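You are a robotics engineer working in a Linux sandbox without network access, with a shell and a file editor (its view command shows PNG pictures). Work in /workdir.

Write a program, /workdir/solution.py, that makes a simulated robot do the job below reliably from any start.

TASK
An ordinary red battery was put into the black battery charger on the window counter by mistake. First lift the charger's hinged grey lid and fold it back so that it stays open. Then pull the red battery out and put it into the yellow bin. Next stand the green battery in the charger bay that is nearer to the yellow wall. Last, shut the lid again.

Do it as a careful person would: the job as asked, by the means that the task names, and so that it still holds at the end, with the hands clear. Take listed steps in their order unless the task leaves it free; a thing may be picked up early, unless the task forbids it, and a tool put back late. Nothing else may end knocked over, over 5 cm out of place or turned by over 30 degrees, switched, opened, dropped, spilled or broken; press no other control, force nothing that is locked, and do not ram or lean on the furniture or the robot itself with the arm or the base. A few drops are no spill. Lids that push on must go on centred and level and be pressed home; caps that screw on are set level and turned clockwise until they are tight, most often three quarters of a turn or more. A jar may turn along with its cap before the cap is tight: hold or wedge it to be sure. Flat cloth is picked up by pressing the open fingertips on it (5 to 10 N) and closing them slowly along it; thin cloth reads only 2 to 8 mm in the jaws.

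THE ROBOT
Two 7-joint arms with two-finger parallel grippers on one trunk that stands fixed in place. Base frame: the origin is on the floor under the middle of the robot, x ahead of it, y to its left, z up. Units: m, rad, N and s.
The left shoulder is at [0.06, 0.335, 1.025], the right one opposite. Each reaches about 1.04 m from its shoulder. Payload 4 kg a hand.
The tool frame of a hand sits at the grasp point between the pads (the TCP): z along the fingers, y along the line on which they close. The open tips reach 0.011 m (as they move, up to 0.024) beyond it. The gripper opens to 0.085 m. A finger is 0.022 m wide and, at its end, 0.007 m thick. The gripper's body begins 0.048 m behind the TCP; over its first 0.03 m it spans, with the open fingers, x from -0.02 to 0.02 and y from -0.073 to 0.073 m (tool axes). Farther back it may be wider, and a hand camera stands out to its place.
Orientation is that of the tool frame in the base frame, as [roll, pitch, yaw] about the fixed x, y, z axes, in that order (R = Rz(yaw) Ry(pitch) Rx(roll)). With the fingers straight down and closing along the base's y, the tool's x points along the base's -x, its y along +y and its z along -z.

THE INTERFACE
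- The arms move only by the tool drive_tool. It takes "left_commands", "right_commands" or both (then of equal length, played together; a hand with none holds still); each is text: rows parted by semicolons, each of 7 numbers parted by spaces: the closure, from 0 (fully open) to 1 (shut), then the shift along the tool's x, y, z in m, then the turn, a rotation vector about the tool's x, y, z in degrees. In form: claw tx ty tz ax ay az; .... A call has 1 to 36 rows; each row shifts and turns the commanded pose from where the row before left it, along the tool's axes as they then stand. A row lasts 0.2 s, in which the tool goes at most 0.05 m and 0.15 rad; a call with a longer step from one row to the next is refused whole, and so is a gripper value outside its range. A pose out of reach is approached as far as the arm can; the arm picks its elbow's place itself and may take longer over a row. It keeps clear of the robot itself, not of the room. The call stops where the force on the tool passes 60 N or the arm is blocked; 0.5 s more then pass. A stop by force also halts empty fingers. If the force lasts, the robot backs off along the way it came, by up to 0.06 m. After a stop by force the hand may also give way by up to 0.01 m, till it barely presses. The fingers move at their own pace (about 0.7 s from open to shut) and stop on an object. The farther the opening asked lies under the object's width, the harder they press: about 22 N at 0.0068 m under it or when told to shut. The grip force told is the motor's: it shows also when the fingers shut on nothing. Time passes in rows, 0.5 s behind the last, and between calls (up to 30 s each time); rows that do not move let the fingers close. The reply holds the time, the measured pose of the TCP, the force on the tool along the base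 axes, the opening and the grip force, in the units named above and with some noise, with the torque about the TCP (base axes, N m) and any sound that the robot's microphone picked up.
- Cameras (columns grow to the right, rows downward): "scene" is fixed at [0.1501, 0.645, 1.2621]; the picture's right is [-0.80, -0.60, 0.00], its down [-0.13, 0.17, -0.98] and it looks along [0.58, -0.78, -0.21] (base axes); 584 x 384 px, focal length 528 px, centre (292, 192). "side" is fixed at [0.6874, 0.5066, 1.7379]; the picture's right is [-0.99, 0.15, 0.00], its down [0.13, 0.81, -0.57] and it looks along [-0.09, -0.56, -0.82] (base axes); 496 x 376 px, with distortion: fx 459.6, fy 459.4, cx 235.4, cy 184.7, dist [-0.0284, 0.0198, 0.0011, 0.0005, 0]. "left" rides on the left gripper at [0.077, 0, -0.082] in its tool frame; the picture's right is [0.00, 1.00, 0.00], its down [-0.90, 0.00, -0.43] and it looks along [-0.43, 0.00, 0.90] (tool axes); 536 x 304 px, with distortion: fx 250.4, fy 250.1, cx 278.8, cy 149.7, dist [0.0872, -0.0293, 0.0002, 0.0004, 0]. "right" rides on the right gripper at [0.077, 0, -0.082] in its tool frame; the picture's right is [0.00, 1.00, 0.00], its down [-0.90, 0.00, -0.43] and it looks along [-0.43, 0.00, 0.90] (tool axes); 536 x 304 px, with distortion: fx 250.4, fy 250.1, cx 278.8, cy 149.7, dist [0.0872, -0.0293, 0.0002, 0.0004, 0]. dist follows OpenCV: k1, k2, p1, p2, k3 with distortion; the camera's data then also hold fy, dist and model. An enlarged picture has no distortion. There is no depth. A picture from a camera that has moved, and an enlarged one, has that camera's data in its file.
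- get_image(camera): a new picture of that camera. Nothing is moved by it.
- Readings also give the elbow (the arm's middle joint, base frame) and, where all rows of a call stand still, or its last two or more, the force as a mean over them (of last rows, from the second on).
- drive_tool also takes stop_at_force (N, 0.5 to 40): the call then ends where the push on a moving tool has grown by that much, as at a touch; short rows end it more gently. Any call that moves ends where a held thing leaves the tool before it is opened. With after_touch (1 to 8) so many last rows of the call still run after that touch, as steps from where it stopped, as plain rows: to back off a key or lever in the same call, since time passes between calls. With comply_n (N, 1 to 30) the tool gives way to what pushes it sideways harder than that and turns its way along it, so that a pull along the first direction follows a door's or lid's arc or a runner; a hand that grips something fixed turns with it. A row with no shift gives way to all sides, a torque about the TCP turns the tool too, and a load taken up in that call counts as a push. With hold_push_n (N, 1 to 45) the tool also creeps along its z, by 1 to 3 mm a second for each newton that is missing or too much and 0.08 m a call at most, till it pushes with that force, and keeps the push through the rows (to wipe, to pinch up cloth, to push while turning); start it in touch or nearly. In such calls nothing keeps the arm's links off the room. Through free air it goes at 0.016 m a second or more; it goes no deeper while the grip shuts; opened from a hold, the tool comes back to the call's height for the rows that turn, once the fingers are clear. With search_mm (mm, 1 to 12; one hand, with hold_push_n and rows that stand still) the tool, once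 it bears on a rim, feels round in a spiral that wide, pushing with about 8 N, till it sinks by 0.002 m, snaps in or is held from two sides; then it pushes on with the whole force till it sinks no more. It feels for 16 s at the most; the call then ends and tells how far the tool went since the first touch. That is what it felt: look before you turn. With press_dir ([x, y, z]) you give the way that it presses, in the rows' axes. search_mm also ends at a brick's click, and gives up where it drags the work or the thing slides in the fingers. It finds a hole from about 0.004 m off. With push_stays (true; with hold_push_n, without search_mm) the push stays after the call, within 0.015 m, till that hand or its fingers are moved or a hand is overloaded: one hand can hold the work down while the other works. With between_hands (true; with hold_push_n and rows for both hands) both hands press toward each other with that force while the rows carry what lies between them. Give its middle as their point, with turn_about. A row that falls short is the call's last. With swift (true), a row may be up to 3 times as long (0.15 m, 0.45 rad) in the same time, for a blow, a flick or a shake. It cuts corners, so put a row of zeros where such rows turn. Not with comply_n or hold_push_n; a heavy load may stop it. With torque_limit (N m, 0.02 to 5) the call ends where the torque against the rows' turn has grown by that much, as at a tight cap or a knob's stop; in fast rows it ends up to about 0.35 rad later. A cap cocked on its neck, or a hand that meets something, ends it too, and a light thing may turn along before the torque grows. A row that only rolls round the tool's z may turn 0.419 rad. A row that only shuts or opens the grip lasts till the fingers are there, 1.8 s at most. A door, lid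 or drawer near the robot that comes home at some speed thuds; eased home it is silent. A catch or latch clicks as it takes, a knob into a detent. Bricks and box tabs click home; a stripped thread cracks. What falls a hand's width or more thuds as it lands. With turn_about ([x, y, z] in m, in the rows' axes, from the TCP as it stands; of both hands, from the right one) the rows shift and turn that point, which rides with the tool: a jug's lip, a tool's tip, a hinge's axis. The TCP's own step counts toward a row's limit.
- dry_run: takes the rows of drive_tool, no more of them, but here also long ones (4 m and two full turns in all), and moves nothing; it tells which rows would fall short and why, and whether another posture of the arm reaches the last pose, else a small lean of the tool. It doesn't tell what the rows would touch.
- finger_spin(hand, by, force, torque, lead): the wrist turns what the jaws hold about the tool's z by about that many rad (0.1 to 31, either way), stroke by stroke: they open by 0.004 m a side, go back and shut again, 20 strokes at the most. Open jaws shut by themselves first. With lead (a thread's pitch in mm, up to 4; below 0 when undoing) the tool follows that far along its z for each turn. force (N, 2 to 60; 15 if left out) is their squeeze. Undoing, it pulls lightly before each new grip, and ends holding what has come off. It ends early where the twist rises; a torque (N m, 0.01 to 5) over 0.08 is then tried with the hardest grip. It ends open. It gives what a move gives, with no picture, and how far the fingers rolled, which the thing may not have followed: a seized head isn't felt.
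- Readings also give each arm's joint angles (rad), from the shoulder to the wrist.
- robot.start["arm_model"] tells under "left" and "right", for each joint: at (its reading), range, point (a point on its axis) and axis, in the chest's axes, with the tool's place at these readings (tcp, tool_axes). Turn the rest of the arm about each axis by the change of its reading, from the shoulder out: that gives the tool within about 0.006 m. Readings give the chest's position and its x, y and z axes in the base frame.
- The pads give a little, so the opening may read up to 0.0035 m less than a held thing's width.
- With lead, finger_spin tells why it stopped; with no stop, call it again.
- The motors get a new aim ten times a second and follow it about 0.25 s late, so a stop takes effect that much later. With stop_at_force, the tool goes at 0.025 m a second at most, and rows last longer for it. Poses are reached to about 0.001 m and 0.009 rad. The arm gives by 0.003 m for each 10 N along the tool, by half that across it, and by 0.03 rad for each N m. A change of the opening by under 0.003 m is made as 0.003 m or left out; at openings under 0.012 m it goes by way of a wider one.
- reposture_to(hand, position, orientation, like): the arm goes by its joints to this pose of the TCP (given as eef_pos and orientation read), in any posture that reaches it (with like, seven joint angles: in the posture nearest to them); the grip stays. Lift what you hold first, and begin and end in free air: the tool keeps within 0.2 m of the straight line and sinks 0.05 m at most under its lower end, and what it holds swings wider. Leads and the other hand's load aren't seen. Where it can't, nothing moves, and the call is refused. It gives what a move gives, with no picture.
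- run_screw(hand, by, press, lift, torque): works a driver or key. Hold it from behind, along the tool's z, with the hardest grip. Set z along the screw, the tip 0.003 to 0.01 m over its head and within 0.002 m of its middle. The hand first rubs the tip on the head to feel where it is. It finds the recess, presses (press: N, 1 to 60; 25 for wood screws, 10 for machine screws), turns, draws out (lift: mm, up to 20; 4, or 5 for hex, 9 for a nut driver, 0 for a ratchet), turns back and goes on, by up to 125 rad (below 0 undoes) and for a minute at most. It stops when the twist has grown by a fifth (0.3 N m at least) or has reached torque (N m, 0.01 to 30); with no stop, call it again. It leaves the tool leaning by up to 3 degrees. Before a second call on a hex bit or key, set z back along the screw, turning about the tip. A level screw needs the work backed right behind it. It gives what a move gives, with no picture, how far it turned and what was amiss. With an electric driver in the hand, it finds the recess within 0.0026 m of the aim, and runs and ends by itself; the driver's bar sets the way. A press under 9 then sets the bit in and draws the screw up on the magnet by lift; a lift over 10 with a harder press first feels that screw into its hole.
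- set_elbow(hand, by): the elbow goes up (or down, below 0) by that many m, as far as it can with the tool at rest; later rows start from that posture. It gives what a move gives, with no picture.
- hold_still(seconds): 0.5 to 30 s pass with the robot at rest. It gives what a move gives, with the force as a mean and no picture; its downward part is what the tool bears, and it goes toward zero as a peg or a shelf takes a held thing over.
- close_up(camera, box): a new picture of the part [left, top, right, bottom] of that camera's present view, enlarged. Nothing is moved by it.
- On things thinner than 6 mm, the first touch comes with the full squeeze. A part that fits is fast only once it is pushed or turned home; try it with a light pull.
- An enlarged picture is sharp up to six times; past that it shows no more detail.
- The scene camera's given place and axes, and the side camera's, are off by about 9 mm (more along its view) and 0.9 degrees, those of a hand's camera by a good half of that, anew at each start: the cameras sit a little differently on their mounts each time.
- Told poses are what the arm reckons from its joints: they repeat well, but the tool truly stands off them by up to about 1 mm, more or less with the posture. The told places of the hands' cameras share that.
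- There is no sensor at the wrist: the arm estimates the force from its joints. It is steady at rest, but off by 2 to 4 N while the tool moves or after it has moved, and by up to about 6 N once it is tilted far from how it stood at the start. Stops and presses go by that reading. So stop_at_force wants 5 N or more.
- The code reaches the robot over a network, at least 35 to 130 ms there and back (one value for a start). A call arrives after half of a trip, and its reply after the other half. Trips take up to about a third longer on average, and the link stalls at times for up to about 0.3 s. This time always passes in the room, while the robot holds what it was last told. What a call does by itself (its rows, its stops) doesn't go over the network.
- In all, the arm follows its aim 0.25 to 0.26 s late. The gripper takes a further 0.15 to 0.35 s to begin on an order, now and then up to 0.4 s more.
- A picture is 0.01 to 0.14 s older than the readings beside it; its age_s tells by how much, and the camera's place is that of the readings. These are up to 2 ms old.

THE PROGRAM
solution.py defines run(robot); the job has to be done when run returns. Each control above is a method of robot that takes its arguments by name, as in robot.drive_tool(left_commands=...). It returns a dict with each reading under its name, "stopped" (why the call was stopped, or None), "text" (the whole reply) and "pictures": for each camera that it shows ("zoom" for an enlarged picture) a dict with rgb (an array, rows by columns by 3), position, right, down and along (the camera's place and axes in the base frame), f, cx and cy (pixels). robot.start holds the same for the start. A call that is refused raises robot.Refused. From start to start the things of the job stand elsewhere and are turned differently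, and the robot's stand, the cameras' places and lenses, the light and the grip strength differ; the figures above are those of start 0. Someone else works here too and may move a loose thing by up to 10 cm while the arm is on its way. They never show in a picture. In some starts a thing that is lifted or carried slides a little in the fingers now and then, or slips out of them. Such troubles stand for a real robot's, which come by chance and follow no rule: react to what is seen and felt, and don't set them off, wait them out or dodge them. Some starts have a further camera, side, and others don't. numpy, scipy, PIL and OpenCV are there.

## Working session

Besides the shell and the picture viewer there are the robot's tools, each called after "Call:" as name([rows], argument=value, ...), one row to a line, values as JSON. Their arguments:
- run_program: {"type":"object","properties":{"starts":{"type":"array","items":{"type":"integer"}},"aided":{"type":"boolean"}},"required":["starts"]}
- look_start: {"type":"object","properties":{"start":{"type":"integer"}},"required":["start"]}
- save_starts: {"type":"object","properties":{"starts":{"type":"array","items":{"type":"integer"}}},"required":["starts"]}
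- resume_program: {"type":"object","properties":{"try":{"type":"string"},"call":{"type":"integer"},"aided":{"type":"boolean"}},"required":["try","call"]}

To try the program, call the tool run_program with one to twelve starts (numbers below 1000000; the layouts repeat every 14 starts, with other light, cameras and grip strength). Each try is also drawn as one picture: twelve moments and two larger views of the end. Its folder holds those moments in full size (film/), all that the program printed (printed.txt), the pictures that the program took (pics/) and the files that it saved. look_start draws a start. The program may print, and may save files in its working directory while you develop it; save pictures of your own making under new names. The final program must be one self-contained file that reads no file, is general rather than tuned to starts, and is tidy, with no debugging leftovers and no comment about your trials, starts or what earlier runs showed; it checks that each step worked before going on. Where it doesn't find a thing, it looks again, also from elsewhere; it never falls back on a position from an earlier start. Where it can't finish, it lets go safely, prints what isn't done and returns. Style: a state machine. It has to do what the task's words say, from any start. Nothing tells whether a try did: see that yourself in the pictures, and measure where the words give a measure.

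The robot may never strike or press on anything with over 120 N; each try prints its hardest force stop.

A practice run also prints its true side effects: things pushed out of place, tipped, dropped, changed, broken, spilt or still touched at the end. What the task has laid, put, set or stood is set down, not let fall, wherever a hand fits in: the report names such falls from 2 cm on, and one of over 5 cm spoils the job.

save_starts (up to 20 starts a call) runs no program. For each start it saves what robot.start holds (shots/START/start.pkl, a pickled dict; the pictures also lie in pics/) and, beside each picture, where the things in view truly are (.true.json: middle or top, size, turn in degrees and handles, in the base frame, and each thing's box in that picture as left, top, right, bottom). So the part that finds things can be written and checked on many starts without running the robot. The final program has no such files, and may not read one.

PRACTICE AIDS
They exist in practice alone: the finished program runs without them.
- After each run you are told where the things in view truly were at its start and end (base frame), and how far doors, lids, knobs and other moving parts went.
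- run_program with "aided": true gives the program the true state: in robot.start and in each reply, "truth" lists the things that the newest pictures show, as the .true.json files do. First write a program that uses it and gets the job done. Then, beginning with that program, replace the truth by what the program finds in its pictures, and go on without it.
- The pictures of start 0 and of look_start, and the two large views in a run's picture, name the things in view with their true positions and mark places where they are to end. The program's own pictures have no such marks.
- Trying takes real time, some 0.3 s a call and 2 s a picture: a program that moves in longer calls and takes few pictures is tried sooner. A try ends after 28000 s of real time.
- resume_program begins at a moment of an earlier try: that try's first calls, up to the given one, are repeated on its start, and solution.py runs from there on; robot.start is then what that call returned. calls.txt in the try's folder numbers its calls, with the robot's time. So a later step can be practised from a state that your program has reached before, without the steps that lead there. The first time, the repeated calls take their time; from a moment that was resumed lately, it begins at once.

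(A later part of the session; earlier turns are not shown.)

View /workdir/v/a.png

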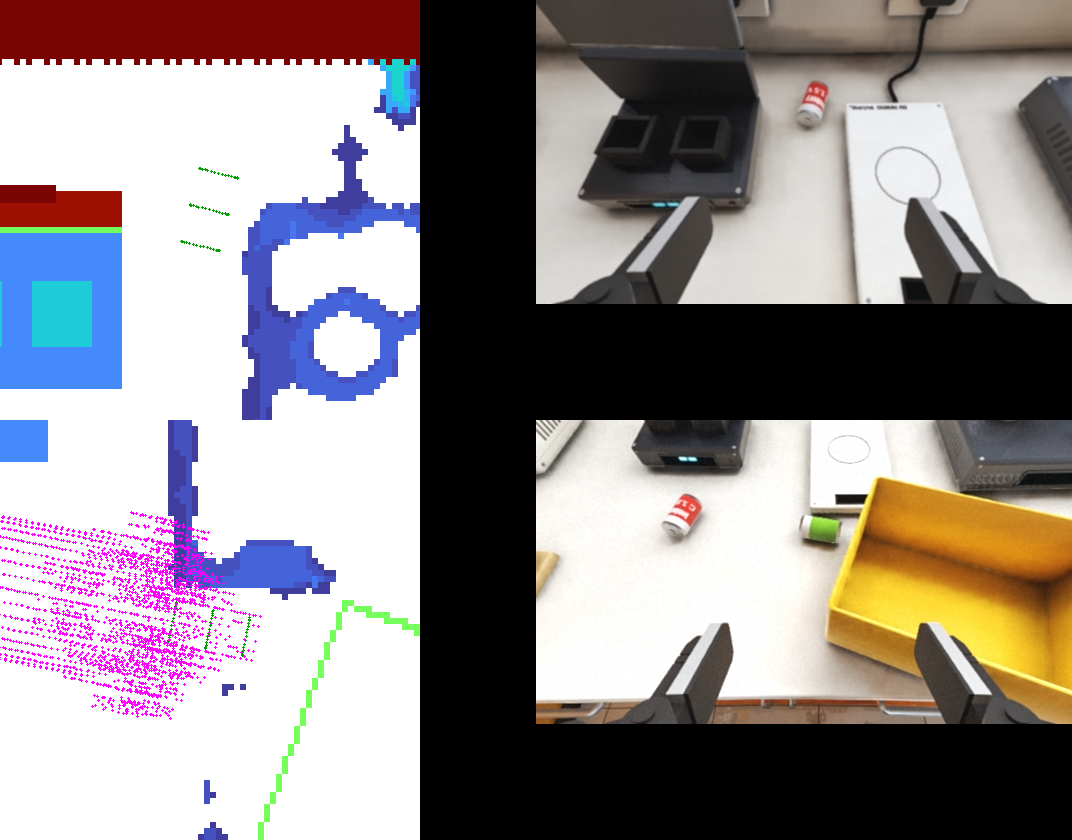

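```bash
cd /workdir && cat src/g_job.py
```

```text
# ---------------------------------------------------------------- the job

WORK_AREA = ((0.45, 1.05), (-0.45, 0.6))
LEFT_HOME = Pose(np.array([0.46, 0.32, 1.22]), aim(50))
RIGHT_HOME = Pose(np.array([0.36, -0.4, 1.22]), aim(20, 100))
RELEASE_OPENING = 0.045
NUDGES = 0.0013 * np.array([(0, 0, 0), (0, 0, 0), (1, 0, 0), (-1, 0, 0), (0, 1, 0), (0, -1, 0)])
DETOUR = 10.0       # the cost of a hold that means setting the battery aside and taking it again
MOST_VISITS = 12

State = Enum("State", "GET_READY SURVEY OPEN_LID TAKE_RED BIN_RED TAKE_GREEN SET_ASIDE STAND_GREEN SHUT_LID "
                      "RECOVER GIVE_UP END")


class Job:
    """Each state is a method that does one step, checks it and names the next state; trouble leads to RECOVER."""

    def __init__(self, robot):
        self.robot = robot
        self.left, self.right = Arm(robot, "left", LEFT_HOME), Arm(robot, "right", RIGHT_HOME)
        self.visits, self.failed = Counter(), None
        self.level, self.clutter = COUNTER_HEIGHT, np.zeros((0, 3))
        self.charger = self.bin = self.wall_side = self.back_wall = self.decoys = None
        self.views, self.spots = [], {}
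        self.held = None    # the colour of the battery in the left hand
        self.ready = self.red_in_bin = self.green_in_bay = False

    def run(self):
        state = State.GET_READY
        while state is not State.END:
            self.visits[state] += 1
            if self.visits[state] > MOST_VISITS:
                state = State.GIVE_UP
            try:
                state = getattr(self, state.name.lower())()
            except (Trouble, self.robot.Refused) as trouble:
                print(f"{state.name}: {trouble}")
                self.failed, state = state, State.END if state is State.GIVE_UP else State.RECOVER

    def due(self):
        """The first step that is still to be done."""
        if self.held:
            return State.BIN_RED if self.held == "red" else State.STAND_GREEN
        if self.green_in_bay:
            return State.SHUT_LID
        if not self.charger.is_open:
            return State.OPEN_LID
        return State.TAKE_GREEN if self.red_in_bin else State.TAKE_RED

    # The states

    def get_ready(self):
        self.right.go_home(self.room())
        self.right.calibrate()
        self.left.unwind(self.room(), LEFT_HOME.axes)
        self.left.calibrate()
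        self.ready = True
        return State.SURVEY

    def survey(self):
        """Look over the counter from two rows of places, other ones each time."""
        offset = np.array([-0.02, 0.035, 0.02]) * (0, 1, -1)[(self.visits[State.SURVEY] - 1) % 3]
        ys = np.linspace(0.38, -0.12, 6)
        poses = [self.left.drawn_in(Pose(np.array([x, y, 1.22]) + offset, aim(tilt, 45 * (y - 0.335))))
                 for x, tilt, row in ((0.47, 50, ys), (0.58, 42, ys[::-1])) for y in row]
        if not self.held:
            self.left.grip(FULL_OPENING)
        views = []
        for pose in poses:
            self.left.travel(self.room(), [[pose]])
            views.append(self.left.look())

        charger = find_charger(views, self.level, WORK_AREA, 0.01)
        check(charger, "the charger is not to be seen")
        if abs(charger.place[2] - self.level) > 0.006:
            self.level = charger.place[2]
        self.charger = charger._replace(place=np.array([*charger.place[:2], self.level]))
        tub = find_bin(views, self.level, WORK_AREA)
        check(tub, "the yellow bin is not to be seen")
        self.bin = tub
        self.wall_side = self.wall_side or find_wall_side(views, self.charger, self.bin)
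        check(self.wall_side, "the yellow wall is not to be seen")
        self.back_wall = find_back_wall(views, self.charger)

        reds = colour_spots(views, "red", self.level, WORK_AREA, 12)
        if self.decoys is None:
            self.decoys = [spot for spot in reds if distance(spot, self.charger.place) > 0.1]
        self.spots = {"red": [spot for spot in reds if all(distance(spot, decoy) > 0.03 for decoy in self.decoys)],
                      "green": colour_spots(views, "green", self.level, WORK_AREA, 3)}
        self.views = views
        self.map_clutter(self.charger, self.bin)
        return self.due()

    def open_lid(self):
        self.left.grip(0)
        self.watch_charger()
        if not self.charger.is_open:
            axes = self.approach_lid(lifting_path, 65, 0)
            self.recheck_charger(self.left.look())
            path = lifting_path(self.charger, axes)
            try:
                self.left.follow(path[:1])
                self.left.follow(path[1:2], stop_at_force=10)
                self.left.drive(path[2:-1], stop_at_force=20)
            finally:
                self.left.drive([self.left.pose.shifted(-0.05 * axes[:, 2])])
            self.watch_charger()
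            check(self.charger.is_open, "the lid does not stay open")
        return self.due()

    def take_red(self):
        battery = self.look_into_bays("red")
        if battery is None and self.look_into_bin():
            return self.due()
        battery = battery or self.search("red")
        holds = HIGH_HOLDS if self.charger.bay_of(battery) else HIGH_HOLDS + OTHER_HOLDS
        self.take("red", battery, self.left.grasps(self.room_round(battery), battery, holds))
        return State.BIN_RED

    def bin_red(self):
        poses, above = self.poses_in_bin(), (BIN_HEIGHT + 0.03) * Z
        goal = poses[self.left.travel(self.room(), [[pose.shifted(above), pose] for pose in poses])]
        if self.watch_bin() > 0.008:
            return State.BIN_RED
        self.put_down(goal)
        check(self.look_into_bin(), "the red battery does not show in the bin")
        return self.due()

    def take_green(self):
        battery = self.look_into_bays("green") or self.search("green")
        if self.charger.bay_of(battery) == self.wall_side:
            self.green_in_bay = True
            return self.due()
        room, rests = self.room_round(battery), self.handy_rests()
        holds = HIGH_HOLDS + [(cost + DETOUR, hold) for cost, hold in OTHER_HOLDS]
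        grasps = (grasp for grasp in self.left.grasps(room, battery, holds)
                  if self.seatings(grasp.hold) or self.settings(room, rests, grasp.hold))
        self.take("green", battery, list(itertools.islice(grasps, 4)))
        return State.STAND_GREEN

    def set_aside(self):
        """Put the battery down where it can be taken again in a better hold."""
        room = self.room()
        poses = self.settings(room, self.handy_rests(), self.left.load)
        goal = poses[self.left.travel(room, [[pose.shifted(HOVER), pose] for pose in poses])]
        self.put_down(goal)
        return State.SURVEY

    def stand_green(self):
        if not self.seatings(self.left.load):
            return State.SET_ASIDE
        self.watch_charger()
        check(self.charger.is_open, "the lid is not open")
        seat, grasps = self.charger.seat(self.wall_side), self.seatings(self.left.load)
        room, above = self.room(), (BAY_DEPTH + 0.01) * Z
        self.right.travel(room, [[Pose(seat.foot + [-0.1, -0.24, height], aim(70, 65))] for height in (0.17, 0.2)])
        self.left.travel(room, [[grasp.pose.shifted(above), grasp.pose] for grasp in grasps])
        for nudge in NUDGES:
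            goal = self.line_up(above, nudge)
            if goal is None:
                self.right.go_home(room)
                return State.SET_ASIDE
            self.left.follow([goal.shifted(above)], step=0.01)
            self.left.drive([goal.shifted(-0.0035 * Z)], step=0.0012, stop_at_force=TOUCH)
            if self.left.pose.place[2] < goal.place[2] + 0.005:
                break
            self.left.follow([goal.shifted(above)], step=0.008)
        else:
            raise Trouble("the green battery does not go into the bay")
        self.let_go()
        self.right.go_home(room)
        self.green_in_bay = self.charger.bay_of(self.look_into_bays("green")) == self.wall_side
        check(self.green_in_bay, "the green battery does not show in its bay")
        return self.due()

    def shut_lid(self):
        self.left.grip(0)
        self.watch_charger()
        if self.charger.is_shut:
            self.left.go_home(self.room())
            print("Done: the red battery is in the bin, the green one in the charger, and the lid is shut.")
            return State.END
        path = shutting_path(self.charger, self.approach_lid(shutting_path, 62, -12))
        self.left.follow(path[1:-1], stop_at_force=20)
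        self.left.drive(path[-1:], step=0.001, stop_at_force=TOUCH)
        self.left.follow([self.left.pose.shifted(0.02 * Z)])
        self.charger = self.charger._replace(lid=0.0)
        return State.SHUT_LID

    def recover(self):
        """Get both hands into the open; a survey then tells how things stand."""
        if self.left.has_lost_load:
            self.left.load = self.held = None
        self.right.go_home(self.room())
        if self.held and self.failed is not State.SET_ASIDE:
            return State.SET_ASIDE
        self.left.unwind(self.room(), LEFT_HOME.axes)
        return State.SURVEY if self.ready else State.GET_READY

    def give_up(self):
        steps = {"put the red battery into the bin": self.red_in_bin, "stand the green battery in its bay": self.green_in_bay,
                 "shut the lid": False}
        print("Not done: " + "; ".join(step for step, done in steps.items() if not done) + ".")
        if self.held and not self.left.has_lost_load:
            self.set_aside()
        self.left.load = self.held = None
        self.right.go_home(self.room())
        self.left.go_home(self.room())
        return State.END

    # What stands where

    def room(self, bay_height=LENGTH, extra=()):
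        """The map with all that is known; bay_height is how high the bays are taken to be filled, None for no charger."""
        solids = list(extra) + (self.bin.walls() if self.bin else [])
        if self.charger and bay_height is not None:
            solids += self.charger.solids(bay_height)
        return Room(self.level, self.clutter, solids)

    def map_clutter(self, *known):
        """Map what the survey's pictures show, leaving out the things whose shapes and places are known."""
        for view in self.views:
            view.hide([thing.points() for thing in known])
        wall = grid(self.back_wall + np.arange(0, 0.1, 0.01), np.arange(-0.9, 0.9, 0.01), [self.level + 0.5])
        self.clutter = np.vstack([point_cloud(self.views, self.level), wall])

    def room_round(self, battery):
        """The map without a battery that is to be taken."""
        if self.charger.bay_of(battery):
            return self.room(0)
        self.map_clutter(battery)
        return self.room(BAY_DEPTH)

    def watch_charger(self, tilt=55):
        """Go and see exactly where the charger and its lid stand; return the picture."""
        room, middle = self.room(), self.charger.place + 0.075 * Z
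        self.left.travel(room, [[pose] for pose in self.left.viewpoints(room, middle, tilt, 0, clear_from=0.15)])
        view = self.left.look(np.vstack([self.charger._replace(lid=lid).points() for lid in (0, LID_OPEN)]))
        place = np.array([*self.charger.place[:2], self.level])
        found = track_charger([view], [place], [self.charger.yaw], np.linspace(0, LID_OPEN, 9), (0.012, 0.012))
        check(found, "the charger is not where it was")
        self.charger = found
        return view

    def recheck_charger(self, view):
        found, support = fit_charger([view], self.charger._replace(place=np.array([*self.charger.place[:2], self.level])))
        check(support > 0.55 and distance(found.place, self.charger.place) < 0.008, "the charger is not where it was")
        self.charger = found

    def recheck_battery(self, colour, battery):
        found = refind_battery(self.left.look(battery.centre + box(*[(-0.03, 0.03)] * 3)), battery)
        check(found, f"the {colour} battery is not where it was")
        return found

    def watch_bin(self):
        """See where the bin stands; tell how far that is from where it was thought to be."""
        area = [(middle - 0.13, middle + 0.13) for middle in self.bin.place[:2]]
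        before, found = self.bin, find_bin([self.left.look()], self.level, area)
        check(found, "the bin is not where it was")
        self.bin = found
        return distance(before.place, found.place) + 0.1 * abs(np.sin(np.radians(before.yaw - found.yaw)))

    def look_into_bays(self, colour):
        """The battery of this colour if it stands in one of the bays, else None."""
        self.watch_charger()
        check(self.charger.is_open, "the lid is not open")
        view = self.left.look(np.vstack([self.charger.seat(side).points() for side in (-1, 1)]))
        found = (find_seated([view], colour, self.charger, side) for side in (self.wall_side, -self.wall_side))
        return next(filter(None, found), None)

    def look_into_bin(self):
        """Whether the red battery shows in the bin, from straight above or, as an upright one does, at a slant."""
        room, floor = self.room(), self.bin.place + 0.02 * Z
        self.left.grip(FULL_OPENING)
        for tilt, heading in ((20, -30), (45, -60), (45, 20)):
            self.left.travel(room, [[pose] for pose in self.left.viewpoints(room, floor, tilt, heading, 0.33, 0.15)])
            self.red_in_bin = shows_inside(self.left.look(self.bin.points()), "red", self.bin)
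            if self.red_in_bin:
                break
        return self.red_in_bin

    def search(self, colour):
        """Look closely from three sides at the places where the survey saw the colour, till one holds the battery."""
        room = self.room()
        for spot in self.spots[colour][:4]:
            views = []
            for heading in (40, 0, -40):
                poses = [pose for pose in self.left.viewpoints(room, spot, 50, heading) if
                         all(distance(pose.world(self.left.camera.place), view.origin) > 0.07 for view in views)]
                if poses:
                    self.left.travel(room, [[pose] for pose in poses])
                    views.append(self.left.look(spot + box(*[(-0.035, 0.035)] * 3)))
            battery = find_battery(views, colour, spot, self.level)
            if battery:
                return battery
        raise Trouble(f"the {colour} battery is not to be seen")

    # Handling

    def approach_lid(self, make_path, tilt, heading):
        """Go to the start of the best path for working the lid; return the tool's axes for it."""
        room, body, choices = self.room(None), self.left.body, []
        for lean, swing in itertools.product((0, 4, -4), (0, -12, 12, -24, 24)):
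            path = make_path(self.charger, aim(tilt + lean, self.charger.yaw + heading + swing))
            cost = max(room.risk(pose.world(body)) for pose in path) + abs(lean) / 10 + abs(swing) / 30
            if np.isfinite(cost) and not any(map(self.left.overreach, path)):
                choices.append((cost, path))
        paths = [path for _, path in sorted(choices, key=lambda choice: choice[0])]
        return paths[self.left.travel(self.room(), paths)][0].axes

    def take(self, colour, battery, grasps):
        """Take a battery with the best of the grasps, making sure on the way that it stays where it is."""
        check(grasps, f"the hand cannot get at the {colour} battery")
        opening = opening_for(grasps[0].hold)
        grasps = [grasp for grasp in grasps if opening_for(grasp.hold) == opening]
        self.left.grip(opening)
        paths = [[grasp.pose.shifted(HOVER), grasp.pose] for grasp in grasps]
        _, hold, goal = grasps[self.left.travel(self.room(extra=[battery.points()]), paths)]
        seen = self.recheck_battery(colour, battery)
        goal = goal.shifted((seen.centre - battery.centre) * [1, 1, 0])
        self.left.follow([goal.shifted(HOVER)])
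        self.left.creep(goal)
        self.recheck_battery(colour, seen)
        self.left.grip(0)
        if abs(self.left.opening - (2 * RADIUS if opening == OPEN_ACROSS else LENGTH)) > 0.005:
            self.left.grip(opening)
            raise Trouble(f"the fingers did not close on the {colour} battery")
        self.left.load, self.held = hold, colour
        self.left.follow([goal.shifted(HOVER)], step=0.008)

    def poses_in_bin(self):
        """The safe tool poses at which the held battery touches the bin's floor, the best first."""
        room, load, choices = self.room(), self.left.load.points(), []
        hand = hand_points(max(RELEASE_OPENING, round(self.left.opening + 0.02, 2)))
        for tilt, heading in itertools.product(range(5, 46, 10), range(-90, 61, 15)):
            axes = aim(tilt, heading)
            lowest = (load @ axes[2]).min()
            if (hand @ axes[2]).min() < lowest + 0.003:
                continue
            for spot in grid((-0.02, 0, 0.02), np.linspace(-0.05, 0.05, 5), [BIN_FLOOR]):
                pose = Pose(self.bin.pose.world(spot) - axes @ self.left.load.centre * [1, 1, 0] - lowest * Z, axes)
                if not self.left.overreach(pose.shifted((BIN_HEIGHT + 0.03) * Z)):
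                    choices.append((room.risk(pose.world(np.vstack([hand, load]))) + 3 * np.linalg.norm(spot)
                                    + turn_between(axes, aim(30, -30)) / 90, pose))
        return [pose for cost, pose in sorted(choices, key=lambda choice: choice[0]) if np.isfinite(cost)]

    def seatings(self, hold):
        """The safe grasps that have a battery in this hold while it stands in its bay, the best first."""
        grasps = self.left.grasps(self.room(0), self.charger.seat(self.wall_side), [(0, hold)], -10)
        return [grasp for grasp in grasps if 25 < angle_between(grasp.pose.axes[:, 2], -Z) < 70]

    def handy_rests(self):
        """Poses on free parts of the counter from which a battery can be taken for the bay, each with its cost."""
        room, (x, y, _) = self.room(), self.charger.place
        places = grid(np.arange(self.bin.place[0] + 0.03, x, 0.01), y + np.arange(-0.25, 0.25, 0.01), [self.level])
        places = np.array([place for place in places if not self.bin.holds(place)])
        return [(grasp.cost, rest) for place in room.free_places(places, 4) for rest in resting_poses(place)
                for grasp in self.left.grasps(room, rest, HIGH_HOLDS)[:1]]

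    def settings(self, room, rests, hold):
        """The safe tool poses that bring a battery in this hold to one of the rests, the best first."""
        choices = [(cost + grasp.cost, grasp.pose) for cost, rest in rests
                   for grasp in self.left.grasps(room, rest, [(0, hold)])[:1]]
        return [pose for cost, pose in sorted(choices, key=lambda choice: choice[0]) if cost < room.GRAZING]

    def put_down(self, goal):
        """Lower the held battery till it touches, which is to be near the goal, and let go of it."""
        self.left.creep(goal.shifted(0.012 * Z))
        self.left.drive([goal.shifted(-0.008 * Z)], step=0.0015, stop_at_force=TOUCH)
        check(self.left.pose.place[2] < goal.place[2] + 0.011, "the battery met something too early")
        self.let_go()

    def let_go(self):
        self.left.load = self.held = None
        self.left.grip(max(RELEASE_OPENING, self.left.opening + 0.02))
        self.left.follow([self.left.pose.shifted(HOVER)], step=0.01)

    def measure_hold(self):
        """See with both cameras how the battery lies in the fingers and where the charger stands."""
        tool, left = self.left.pose, self.left
        self.recheck_charger(left.look())
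        around = left.load.out_of(tool).centre + box(*[(-0.032, 0.032)] * 3)
        front = left.look(around, [tool.world(part) for part in finger_parts(left.opening)])
        side = self.right.look(around, [])
        check(align_on_finger(side, tool, left.opening), "the right camera does not show the left hand's finger")
        hold = find_held(front, side, tool, left.load, self.held)
        check(hold, "the battery does not show clearly in the fingers")
        left.load = hold

    def line_up(self, above, nudge):
        """Bring the battery upright over its bay; return the tool's pose for seating it, None if the hold won't do."""
        for _ in range(4):
            self.measure_hold()
            tool, seat = self.left.pose, self.charger.seat(self.wall_side)
            axis = tool.axes @ self.left.load.axis
            axes = Rotation.align_vectors([Z], [axis])[0].as_matrix() @ tool.axes
            goal = Pose(seat.centre + nudge - axes @ self.left.load.centre, axes)
            tips = goal.world(np.vstack(finger_parts(self.left.opening)))[:, 2].min()
            short = max(seat.foot[2] + BAY_DEPTH + 0.002 - tips, 0)
            if short > 0.008 or not 20 < angle_between(axes[:, 2], -Z) < 75 or self.left.overreach(goal.shifted(above)):
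                return None
            if distance(tool.place, goal.place + above) < 0.004 and angle_between(axis, Z) < 2:
                break
            self.left.follow([goal.shifted(above)], step=0.01)
        return goal.shifted(short * Z)


def run(robot):
    Job(robot).run()
```

```bash
cd /workdir && cat src/f_arm.py src/e_map.py
```

```text
# ---------------------------------------------------------------- an arm with its camera

REACH, WRIST = 0.72, 0.3095     # from the shoulder to the wrist at most, and from there to the TCP
EASY_POSTURE = [0.0, 0.2, 0.0, 1.7, 0.0, 0.8, 0.0]
LOW_ELBOW = 1.12
HOVER = 0.05 * Z
TOUCH = 6.0

Grasp = namedtuple("Grasp", "cost hold pose")


def twist_and_swing(start, end):
    """Split a change of tool axes into a roll about the fingers (rad) and a swing of the fingers."""
    change = Rotation.from_matrix(start.T @ end)
    *_, along, scalar = change.as_quat()
    twist = np.radians(wrap(np.degrees(2 * np.arctan2(along, scalar))))
    return twist, (change * Rotation.from_rotvec(-twist * Z)).as_rotvec()


def between(start, end, step, extra_roll=0.0):
    """Poses on the way from one pose to another, none more than a row apart."""
    twist, swing = twist_and_swing(start.axes, end.axes)
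    twist += extra_roll
    count = int(np.ceil(max(distance(start.place, end.place) / step, np.hypot(twist, np.linalg.norm(swing)) / 0.13, 1)))
    return [Pose(start.place + share * (end.place - start.place),
                 start.axes @ (Rotation.from_rotvec(share * swing) * Rotation.from_rotvec(share * twist * Z)).as_matrix())
            for share in np.arange(1, count + 1) / count]


def turn_between(a, b):
    return float(np.degrees(Rotation.from_matrix(a.T @ b).magnitude()))


class Arm:
    def __init__(self, robot, side, home):
        self.robot, self.side, self.home, self.reading = robot, side, home, robot.start
        self.shoulder = np.array(robot.start["chest position"]) + [0.06, 0.335 if side == "left" else -0.335, 0]
        self.claw, self.mount = 0.0, np.zeros(6)
        self.load = None    # the battery in the fingers, in the tool frame
        self.miss = np.zeros(3)     # from the measured pose to the commanded one, from which rows count
        self.lens = View(robot.start["pictures"][side])
        self.camera = Pose(self.pose.local(self.lens.origin), self.pose.axes.T @ self.lens.axes)

    @property
    def pose(self):
        return Pose(np.array(self.reading[self.side + "_eef_pos"], float),
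                    Rotation.from_euler("xyz", self.reading[self.side + "_orientation"]).as_matrix())

    @property
    def opening(self):
        return max(self.reading[self.side + "_opening"], 0.0)

    @property
    def body(self):
        """Points all over the hand and its load, in the tool frame."""
        hand = hand_points(round(self.opening, 2))
        return hand if self.load is None else np.vstack([hand, self.load.points()])

    @property
    def has_lost_load(self):
        return self.load is not None and self.opening < RADIUS

    # Moving

    def commands(self, poses):
        rows = []
        for before, after in zip([self.pose.shifted(self.miss)] + poses, poses):
            spin = Rotation.from_matrix(before.axes.T @ after.axes).as_rotvec(degrees=True)
            rows.append(" ".join(f"{v:.5f}" for v in (self.claw, *before.local(after.place), *spin)))
        return {self.side + "_commands": "; ".join(rows)}

    def drive(self, way, step=0.035, **options):
        """Drive through the poses of a way, till its end or till the robot stops."""
        poses = [self.pose]
        for goal in way:
            poses += between(poses[-1], goal, step)
        for first in range(1, len(poses), 36):
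            rows = poses[first:first + 36]
            self.reading = self.robot.drive_tool(**self.commands(rows), **options)
            miss = rows[-1].place - self.pose.place
            self.miss = 0.7 * miss * (not self.reading["stopped"] and np.linalg.norm(miss) < 0.003)
            check(not self.has_lost_load, "the battery slipped out of the fingers")
            if self.reading["stopped"]:
                return

    def follow(self, way, **options):
        """Drive a way and insist on arriving."""
        self.drive(way, **options)
        check(distance(self.pose.place, way[-1].place) < 0.005 and turn_between(self.pose.axes, way[-1].axes) < 3,
              f"the {self.side} hand did not get where it was sent")

    def creep(self, goal):
        """Go to a pose, ready to stop at a touch; the force reading is rough, so only a second stop counts."""
        self.drive([goal], step=0.004, stop_at_force=TOUCH)
        if self.reading["stopped"]:
            self.follow([goal], step=0.004, stop_at_force=TOUCH)

    def grip(self, opening):
        self.claw = float(np.clip(1 - opening / FULL_OPENING, 0, 1))
        self.drive([self.pose.shifted(self.miss)])

    # Planning

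    def to_wrist(self, pose):
        return pose.place - WRIST * pose.axes[:, 2] - self.shoulder

    def overreach(self, pose):
        """By how much, on the level, a pose lies beyond the arm's reach."""
        x, y, z = self.to_wrist(pose)
        return max(np.hypot(x, y) - np.sqrt(max(REACH ** 2 - z ** 2, 0)), 0)

    def drawn_in(self, pose):
        """A pose brought within reach: by leaning the hand while it is steep, then by coming nearer."""
        outward = unit(self.to_wrist(pose) * [1, 1, 0])
        while self.overreach(pose) and pose.axes[:, 2] @ outward < 0.5:
            pose = Pose(pose.place, turn(np.cross(outward, Z), 1) @ pose.axes)
        return pose.shifted(-self.overreach(pose) * outward)

    def can_follow(self, way):
        poses = way[::-(len(way) // 36 + 1)][::-1]
        return "fall short" not in self.robot.dry_run(**self.commands(poses))["text"]

    def ladder(self, room, pose):
        """Poses that rise from a pose: straight up, or slanting back where that gives more room or reach."""
        rungs, body = [pose], self.body
        back = -0.01 * unit(self.to_wrist(pose) * [1, 1, 0])
        while rungs[-1].place[2] < self.home.place[2] - 0.01:
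            above = [self.drawn_in(rungs[-1].shifted(0.015 * Z + slant)) for slant in (0, back)]
            gaps = [room.gap(rung.world(body)) for rung in above]
            if max(gaps) < min(room.gap(rungs[-1].world(body)), 0.01):
                break
            rungs.append(above[int(gaps[1] > gaps[0])])
        return rungs

    def ways(self, room, goal):
        """The lowest clear ways to a pose, up, across and down: rolling the short way round, then the long one."""
        body, ladders = self.body, (self.ladder(room, self.pose), self.ladder(room, goal))
        twist = twist_and_swing(self.pose.axes, goal.axes)[0]
        for extra_roll in [0.0] + [-2 * np.pi * np.sign(twist)] * int(abs(twist) > 1):
            for height in np.arange(room.level, self.home.place[2] + 0.03, 0.015):
                up, down = (rungs[:max(sum(rung.place[2] <= height for rung in rungs), 1)] for rungs in ladders)
                across = [self.drawn_in(pose) for pose in between(up[-1], down[-1], 0.03, extra_roll)]
                if all(room.is_open(pose.world(body)) for pose in [up[-1]] + across):
                    yield up[1:] + across + down[::-1][1:]
                    break

    def rise(self, room):
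        self.drive(self.ladder(room, self.pose), step=0.02)

    def unwind(self, room, axes):
        """Go to an easy posture over the home place, with the given tool axes."""
        self.rise(room)
        check(self.pose.place[2] > self.home.place[2] - 0.06, f"the {self.side} hand cannot rise")
        self.drive([self.drawn_in(pose) for pose in between(self.pose, Pose(self.home.place, self.pose.axes), 0.03)])
        goal = self.drawn_in(Pose(self.home.place, axes))
        self.reading = self.robot.reposture_to(hand=self.side, position=goal.place.tolist(), like=EASY_POSTURE,
                                               orientation=Rotation.from_matrix(axes).as_euler("xyz").tolist())

    def travel(self, room, paths):
        """Go to the start of the first of these paths that the arm can follow to its end; tell which it is."""
        if self.reading[self.side + "_elbow"][2] < LOW_ELBOW:
            self.reading = self.robot.set_elbow(hand=self.side, by=0.15)
        for index, path in enumerate(paths[:4]):
            for unwound in (False, True):
                if unwound:
                    self.unwind(room, path[0].axes)
                for way in self.ways(room, path[0]):
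                    if self.can_follow(way + path[1:]):
                        self.follow(way)
                        return index
        raise Trouble(f"there is no safe way for the {self.side} hand")

    def go_home(self, room):
        self.travel(room, [[self.home]])

    def grasps(self, room, battery, holds, heading=None):
        """The safe tool poses that have a battery in one of the holds, the best first."""
        easy = aim(45, heading_of(battery.centre - self.shoulder) if heading is None else heading)
        found = []
        for penalty, hold in holds:
            for pose in poses_for(hold, battery):
                if pose.axes[2, 2] < -0.4 and not self.overreach(pose.shifted(HOVER)):
                    cost = (penalty + room.risk(pose.world(hand_points(opening_for(hold))))
                            + turn_between(easy, pose.axes) / 60 + 2 * abs(pose.axes[2, 1]))
                    found += [Grasp(cost, hold, pose)] * int(np.isfinite(cost))
        return sorted(found, key=lambda grasp: grasp.cost)

    def viewpoints(self, room, target, tilt, heading, span=0.3, clear_from=0.06):
        """Safe tool poses that show a target from about this tilt and heading, the nearest to them first."""
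        sight, body = self.camera.world(span * unit(Z - 0.17 * Y)), self.body
        angles = sorted(itertools.product(range(10, 61, 5), range(-70, 71, 10)),
                        key=lambda angles: np.hypot((angles[0] - tilt) * 1.5, angles[1] - heading))
        poses = (Pose(target - aim(*pair) @ sight, aim(*pair)) for pair in angles)
        return [pose for pose in poses if not self.overreach(pose) and room.is_open(pose.world(body))
                and room.in_sight(pose.world(self.camera.place), target, clear_from)]

    # Seeing

    def blind_spots(self):
        """The convex parts that hide the room: the fingers, and the load with some play."""
        parts = finger_parts(self.opening)
        if self.load is not None:
            parts.append(self.load.section(*((along * (LENGTH / 2 + 0.003), RADIUS + 0.003) for along in (-1, 1))))
        return [self.pose.world(part) for part in parts]

    def picture(self, points=None):
        """A picture from the hand's camera, enlarged round the points if any are given."""
        if points is None:
            return self.robot.get_image(camera=self.side)["pictures"][self.side]
        seen = self.camera.local(self.pose.local(points))
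        seen = Rotation.from_rotvec(self.mount[3:]).inv().apply(seen - self.mount[:3])
        pixels = self.lens.centre + self.lens.f * seen[:, :2] / np.maximum(seen[:, 2:], 0.01)
        size = np.array(self.lens.free.shape[::-1])
        half = size / 2 * np.clip((1.15 * np.ptp(pixels, axis=0) / size).max(), 1 / 6, 1)
        middle = np.clip((pixels.min(0) + pixels.max(0)) / 2, half, size - half)
        frame = [int(round(v)) for v in (*(middle - half), *(middle + half))]
        return self.robot.close_up(camera=self.side, box=frame)["pictures"]["zoom"]

    def look(self, points=None, hidden=None):
        view = View(self.picture(points), self.mount)
        view.hide(self.blind_spots() if hidden is None else hidden, 0.013 * view.f)
        return view

    def calibrate(self):
        """Learn how the camera really sits from its view of the pads, against several backgrounds if need be."""
        for opening, tilt in ((0.04, 0), (0.05, -15), (0.034, 15)):
            self.claw = 1 - opening / FULL_OPENING
            self.follow([Pose(self.home.place, self.home.axes @ turn(Y, tilt))] * 4)
            pads = self.pose.world(box((PAD_SIDE, PAD_SIDE), (-0.036, 0.036), (-0.025, 0.03)))
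            mount = find_mount(View(self.picture(pads)), self.pose, self.opening)
            if mount is not None:
                self.mount = mount
                return
        raise Trouble(f"the {self.side} camera does not show the fingers clearly")


# ---------------------------------------------------------------- what stands in the way

def edge_points(view, others, level):
    """Points on the outlines of all things in a picture, by matching it against other pictures."""
    heights = level + np.arange(-0.03, 0.23, 0.005)
    grey = np.sqrt(view.rgb.mean(2))
    slopes = [np.int16(cv2.Sobel(grey, cv2.CV_32F, *order, scale=12.5)) for order in ((1, 0), (0, 1))]
    pixels = np.argwhere(cv2.Canny(*slopes, 5, 7.5, L2gradient=True) * spread(view.free, -4))[::2, ::-1]
    pixels = pixels[np.abs(view.on_level(pixels, level)[:, :2] - (0.85, 0.0)).max(1) < 0.8]
    if not len(pixels):
        return np.zeros((0, 3))
    patches = pixels[:, None] + grid(*[np.linspace(-3, 3, 5)] * 2)
    own = sample(grey, patches)
    own -= own.mean(1, keepdims=True)
    rays = view.rays(patches)
    match = np.zeros((len(others), len(heights), len(pixels)))
    for scores, other in zip(match, others):
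        other_grey = np.sqrt(other.rgb.mean(2))
        u, v, w = np.float32(np.moveaxis(rays / rays[..., 2:] @ other.axes, -1, 0)).copy()
        x, y, z = ((view.origin - other.origin) @ other.axes).tolist()
        for score, drop in zip(scores, (heights - view.origin[2]).tolist()):
            scale = other.f / np.maximum(z + drop * w, 0.01)
            there = np.dstack([(x + drop * u) * scale + float(other.centre[0]),
                               (y + drop * v) * scale + float(other.centre[1])])
            theirs = sample(other_grey, there)
            theirs -= theirs.mean(1, keepdims=True)
            seen = sample(other.free, there[:, ::4], cv2.INTER_NEAREST).all(1)
            score[:] = seen * 2 * (own * theirs).sum(1) / ((own ** 2).sum(1) + (theirs ** 2).sum(1) + 0.1)
    match = np.sort(match, 0)[1:].mean(0)
    best = match.argmax(0)
    rival = np.where(np.abs(heights[:, None] - heights[best]) > 0.03, match, 0).max(0)
    sure = (match.max(0) > np.maximum(0.7, rival + 0.1)) & (best > 0) & (best < len(heights) - 1)
    return view.on_level(pixels[sure], heights[best[sure], None])


def point_cloud(views, level):
    """The outline points that at least three pictures agree on, without stray specks."""
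    clouds = [edge_points(view, sorted(views, key=lambda other: np.linalg.norm(other.origin - view.origin))[1:5], level)
              for view in views]
    points = np.vstack(clouds)
    votes = sum(np.isfinite(cKDTree(cloud).query(points, distance_upper_bound=0.007)[0]) for cloud in clouds)
    points = points[votes >= 3]
    return points[cKDTree(points).query_ball_point(points, 0.015, return_length=True) >= 18]


class Room:
    """A height map of the counter, from rough outline points and from solids that are known exactly."""
    CELL, CORNER, SHAPE = 0.004, np.array([0.2, -0.9]), (260, 450)
    MARGINS = np.array([0, 1, 2, 3, 4, 6, 8])
    GRAZING = 25.0      # the least cost of a hand that may touch something

    def __init__(self, level, points, solids):
        self.level = level
        rough, self.solid = np.zeros((2, *self.SHAPE), np.float32)
        points = points[points[:, 2] > level + 0.009]
        np.maximum.at(rough, self.cells(points), points[:, 2] + 0.002 + 0.05 * (points[:, 2] - level))
        rough = cv2.morphologyEx(rough, cv2.MORPH_CLOSE, cv2.getStructuringElement(cv2.MORPH_ELLIPSE, (7, 7)))
        for solid in sorted(solids, key=lambda solid: solid[:, 2].max()):
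            cv2.fillConvexPoly(self.solid, cv2.convexHull(np.int32(self.cells(solid)[::-1]).T.copy()), solid[:, 2].max())
        self.heights = np.dstack([spread(np.maximum(rough, self.solid), margin) for margin in self.MARGINS])

    def cells(self, points):
        cells = np.clip(np.floor((points[:, :2] - self.CORNER) / self.CELL), 0, np.array(self.SHAPE) - 1)
        return tuple(cells.astype(int).T)

    def gap(self, points):
        """How near points come to anything that stands on the counter, up to 0.036 m."""
        above = np.maximum((points[:, 2:] - self.heights[self.cells(points)]).min(0), 0)
        return min(np.hypot(above, self.MARGINS * self.CELL).min(), 0.036)

    def risk(self, points):
        """The cost of a hand at these points: nothing in the open, without limit in touch.

        Shadows and cords pass for things in the rough map, so a little overlap with that is a last resort.
        """
        cells, heights = self.cells(points), points[:, 2]
        overlap = np.clip(self.heights[(*cells, 0)] + 0.004 - heights, 0, 0.04).sum()
        if overlap > 2 or (heights < np.maximum(self.solid[cells] + 0.004, self.level + 0.002)).any():
            return np.inf
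        low = heights < self.level + 0.055
        gaps = np.array([max(self.gap(part), 0.004) for part in (points[low], points[~low]) if len(part)])
        return float((0.03 / gaps - 0.03 / 0.036).sum() + (self.GRAZING + 30 * overlap) * (overlap > 0))

    def is_open(self, points):
        """Whether there is enough room round these points for a fast move."""
        return points[:, 2].min() > self.level + 0.06 and self.gap(points) >= 0.03

    def free_places(self, places, count):
        """Those of the places that lie farthest from everything."""
        clearance = self.CELL * cv2.distanceTransform(np.uint8(self.heights[..., 0] == 0), cv2.DIST_L2, 5)
        score = np.minimum(clearance[self.cells(places)], 0.07) - 0.1 * np.linalg.norm(places - places.mean(0), axis=1)
        return peaks(places, np.where(clearance[self.cells(places)] > 0.04, score, -np.inf), count, 0.07)

    def in_sight(self, eye, target, clear_from):
        distances = np.arange(clear_from, distance(eye, target), 0.004)[:, None]
        return self.gap(target + distances * unit(eye - target)) > 0.01


# ---------------------------------------------------------------- ways to hold a battery (tool frame)

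GRIP_POINT = np.array([0.0, 0.0, 0.019])
OPEN_ACROSS, OPEN_ENDWISE = 0.038, 0.062


def hold_across(tilt):
    """The battery by its middle; it stands upright when the fingers are tilted so."""
    return Battery(GRIP_POINT, Z @ aim(tilt))


def hold_high(tilt, free=BAY_DEPTH + 0.004):
    """The same by its upper part, which leaves so much of it free under the fingertips."""
    axis = Z @ aim(tilt)
    lowest = np.array([-PAD_SIDE * np.sign(tilt), 0, tip_reach(2 * RADIUS)])
    return Battery(GRIP_POINT + axis * ((lowest - GRIP_POINT) @ axis + LENGTH / 2 - free), axis)


# Holds with their costs: those that reach into a bay, and the others.
HIGH_HOLDS = [(abs(tilt - 45) / 20, hold_high(tilt)) for tilt in range(35, 66, 5)]
OTHER_HOLDS = ([(cost, hold_high(tilt, free)) for cost, free in ((0.5, 0.026), (1.0, 0.033)) for tilt in range(-30, 31, 5)]
               + [(1.0, hold_across(tilt)) for tilt in range(-180, 180, 15)]
               + [(1.5, Battery(GRIP_POINT + aside * X, side * Y)) for side in (-1, 1) for aside in (-0.006, 0, 0.006)])


def opening_for(hold):
    return OPEN_ENDWISE if abs(hold.axis[1]) > 0.7 else OPEN_ACROSS


def poses_for(hold, battery, step=10):
    """Tool poses all round a battery at which the hand has it in the given hold."""
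    aligned = np.column_stack([*square_to(battery.axis), battery.axis]) @ np.array([*square_to(hold.axis), hold.axis])
    turned = (turn(battery.axis, spin) @ aligned for spin in range(0, 360, step))
    return [Pose(battery.centre - axes @ hold.centre, axes) for axes in turned]


def resting_poses(place):
    """A battery on the counter at this place: upright, or lying with its foot away from the robot."""
    return [Battery(place + LENGTH / 2 * Z, Z)] + [Battery(place + RADIUS * Z, turn(Z, heading) @ -X)
                                                   for heading in range(-90, 91, 45)]


# ---------------------------------------------------------------- ways to work the lid with shut fingers

def lifting_path(charger, axes):
    """In under the tab, up along the lid's arc with the upper corner of the fingertips, and back."""
    corner, back = np.array([PAD_SIDE, 0, tip_reach(0)]), -0.05 * axes[:, 2]

    def under(angle, gap=0.0):
        return Pose(charger.lid_pose(angle).world(np.array([-0.102, 0, -0.007 - gap])) - axes @ corner, axes)

    start = max(charger.lid - 3, 0)
    entry, arc = under(start, 0.012), [under(angle) for angle in np.linspace(start, LID_OPEN - 1, 20)]
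    return [entry.shifted(back), entry, *arc, arc[-1].shifted(back)]


def shutting_path(charger, axes):
    """Over the tab, then down along the lid's arc with the underside of the fingers; the last step presses it home."""
    corner = np.array([-PAD_SIDE, 0, tip_reach(0)])

    def over(angle):
        lid = charger.lid_pose(angle)
        overhang = 0.025 * max(axes[:, 2], lid.axes[:, 0], key=lambda direction: direction[2])
        return Pose(lid.world(np.array([-0.1125, 0, 0])) + overhang - axes @ corner, axes)

    arc = [over(angle) for angle in np.linspace(max(charger.lid - 2, 6), 6, 20)]
    return [over(charger.lid).shifted(0.015 * Z), *arc, over(-3)]
```

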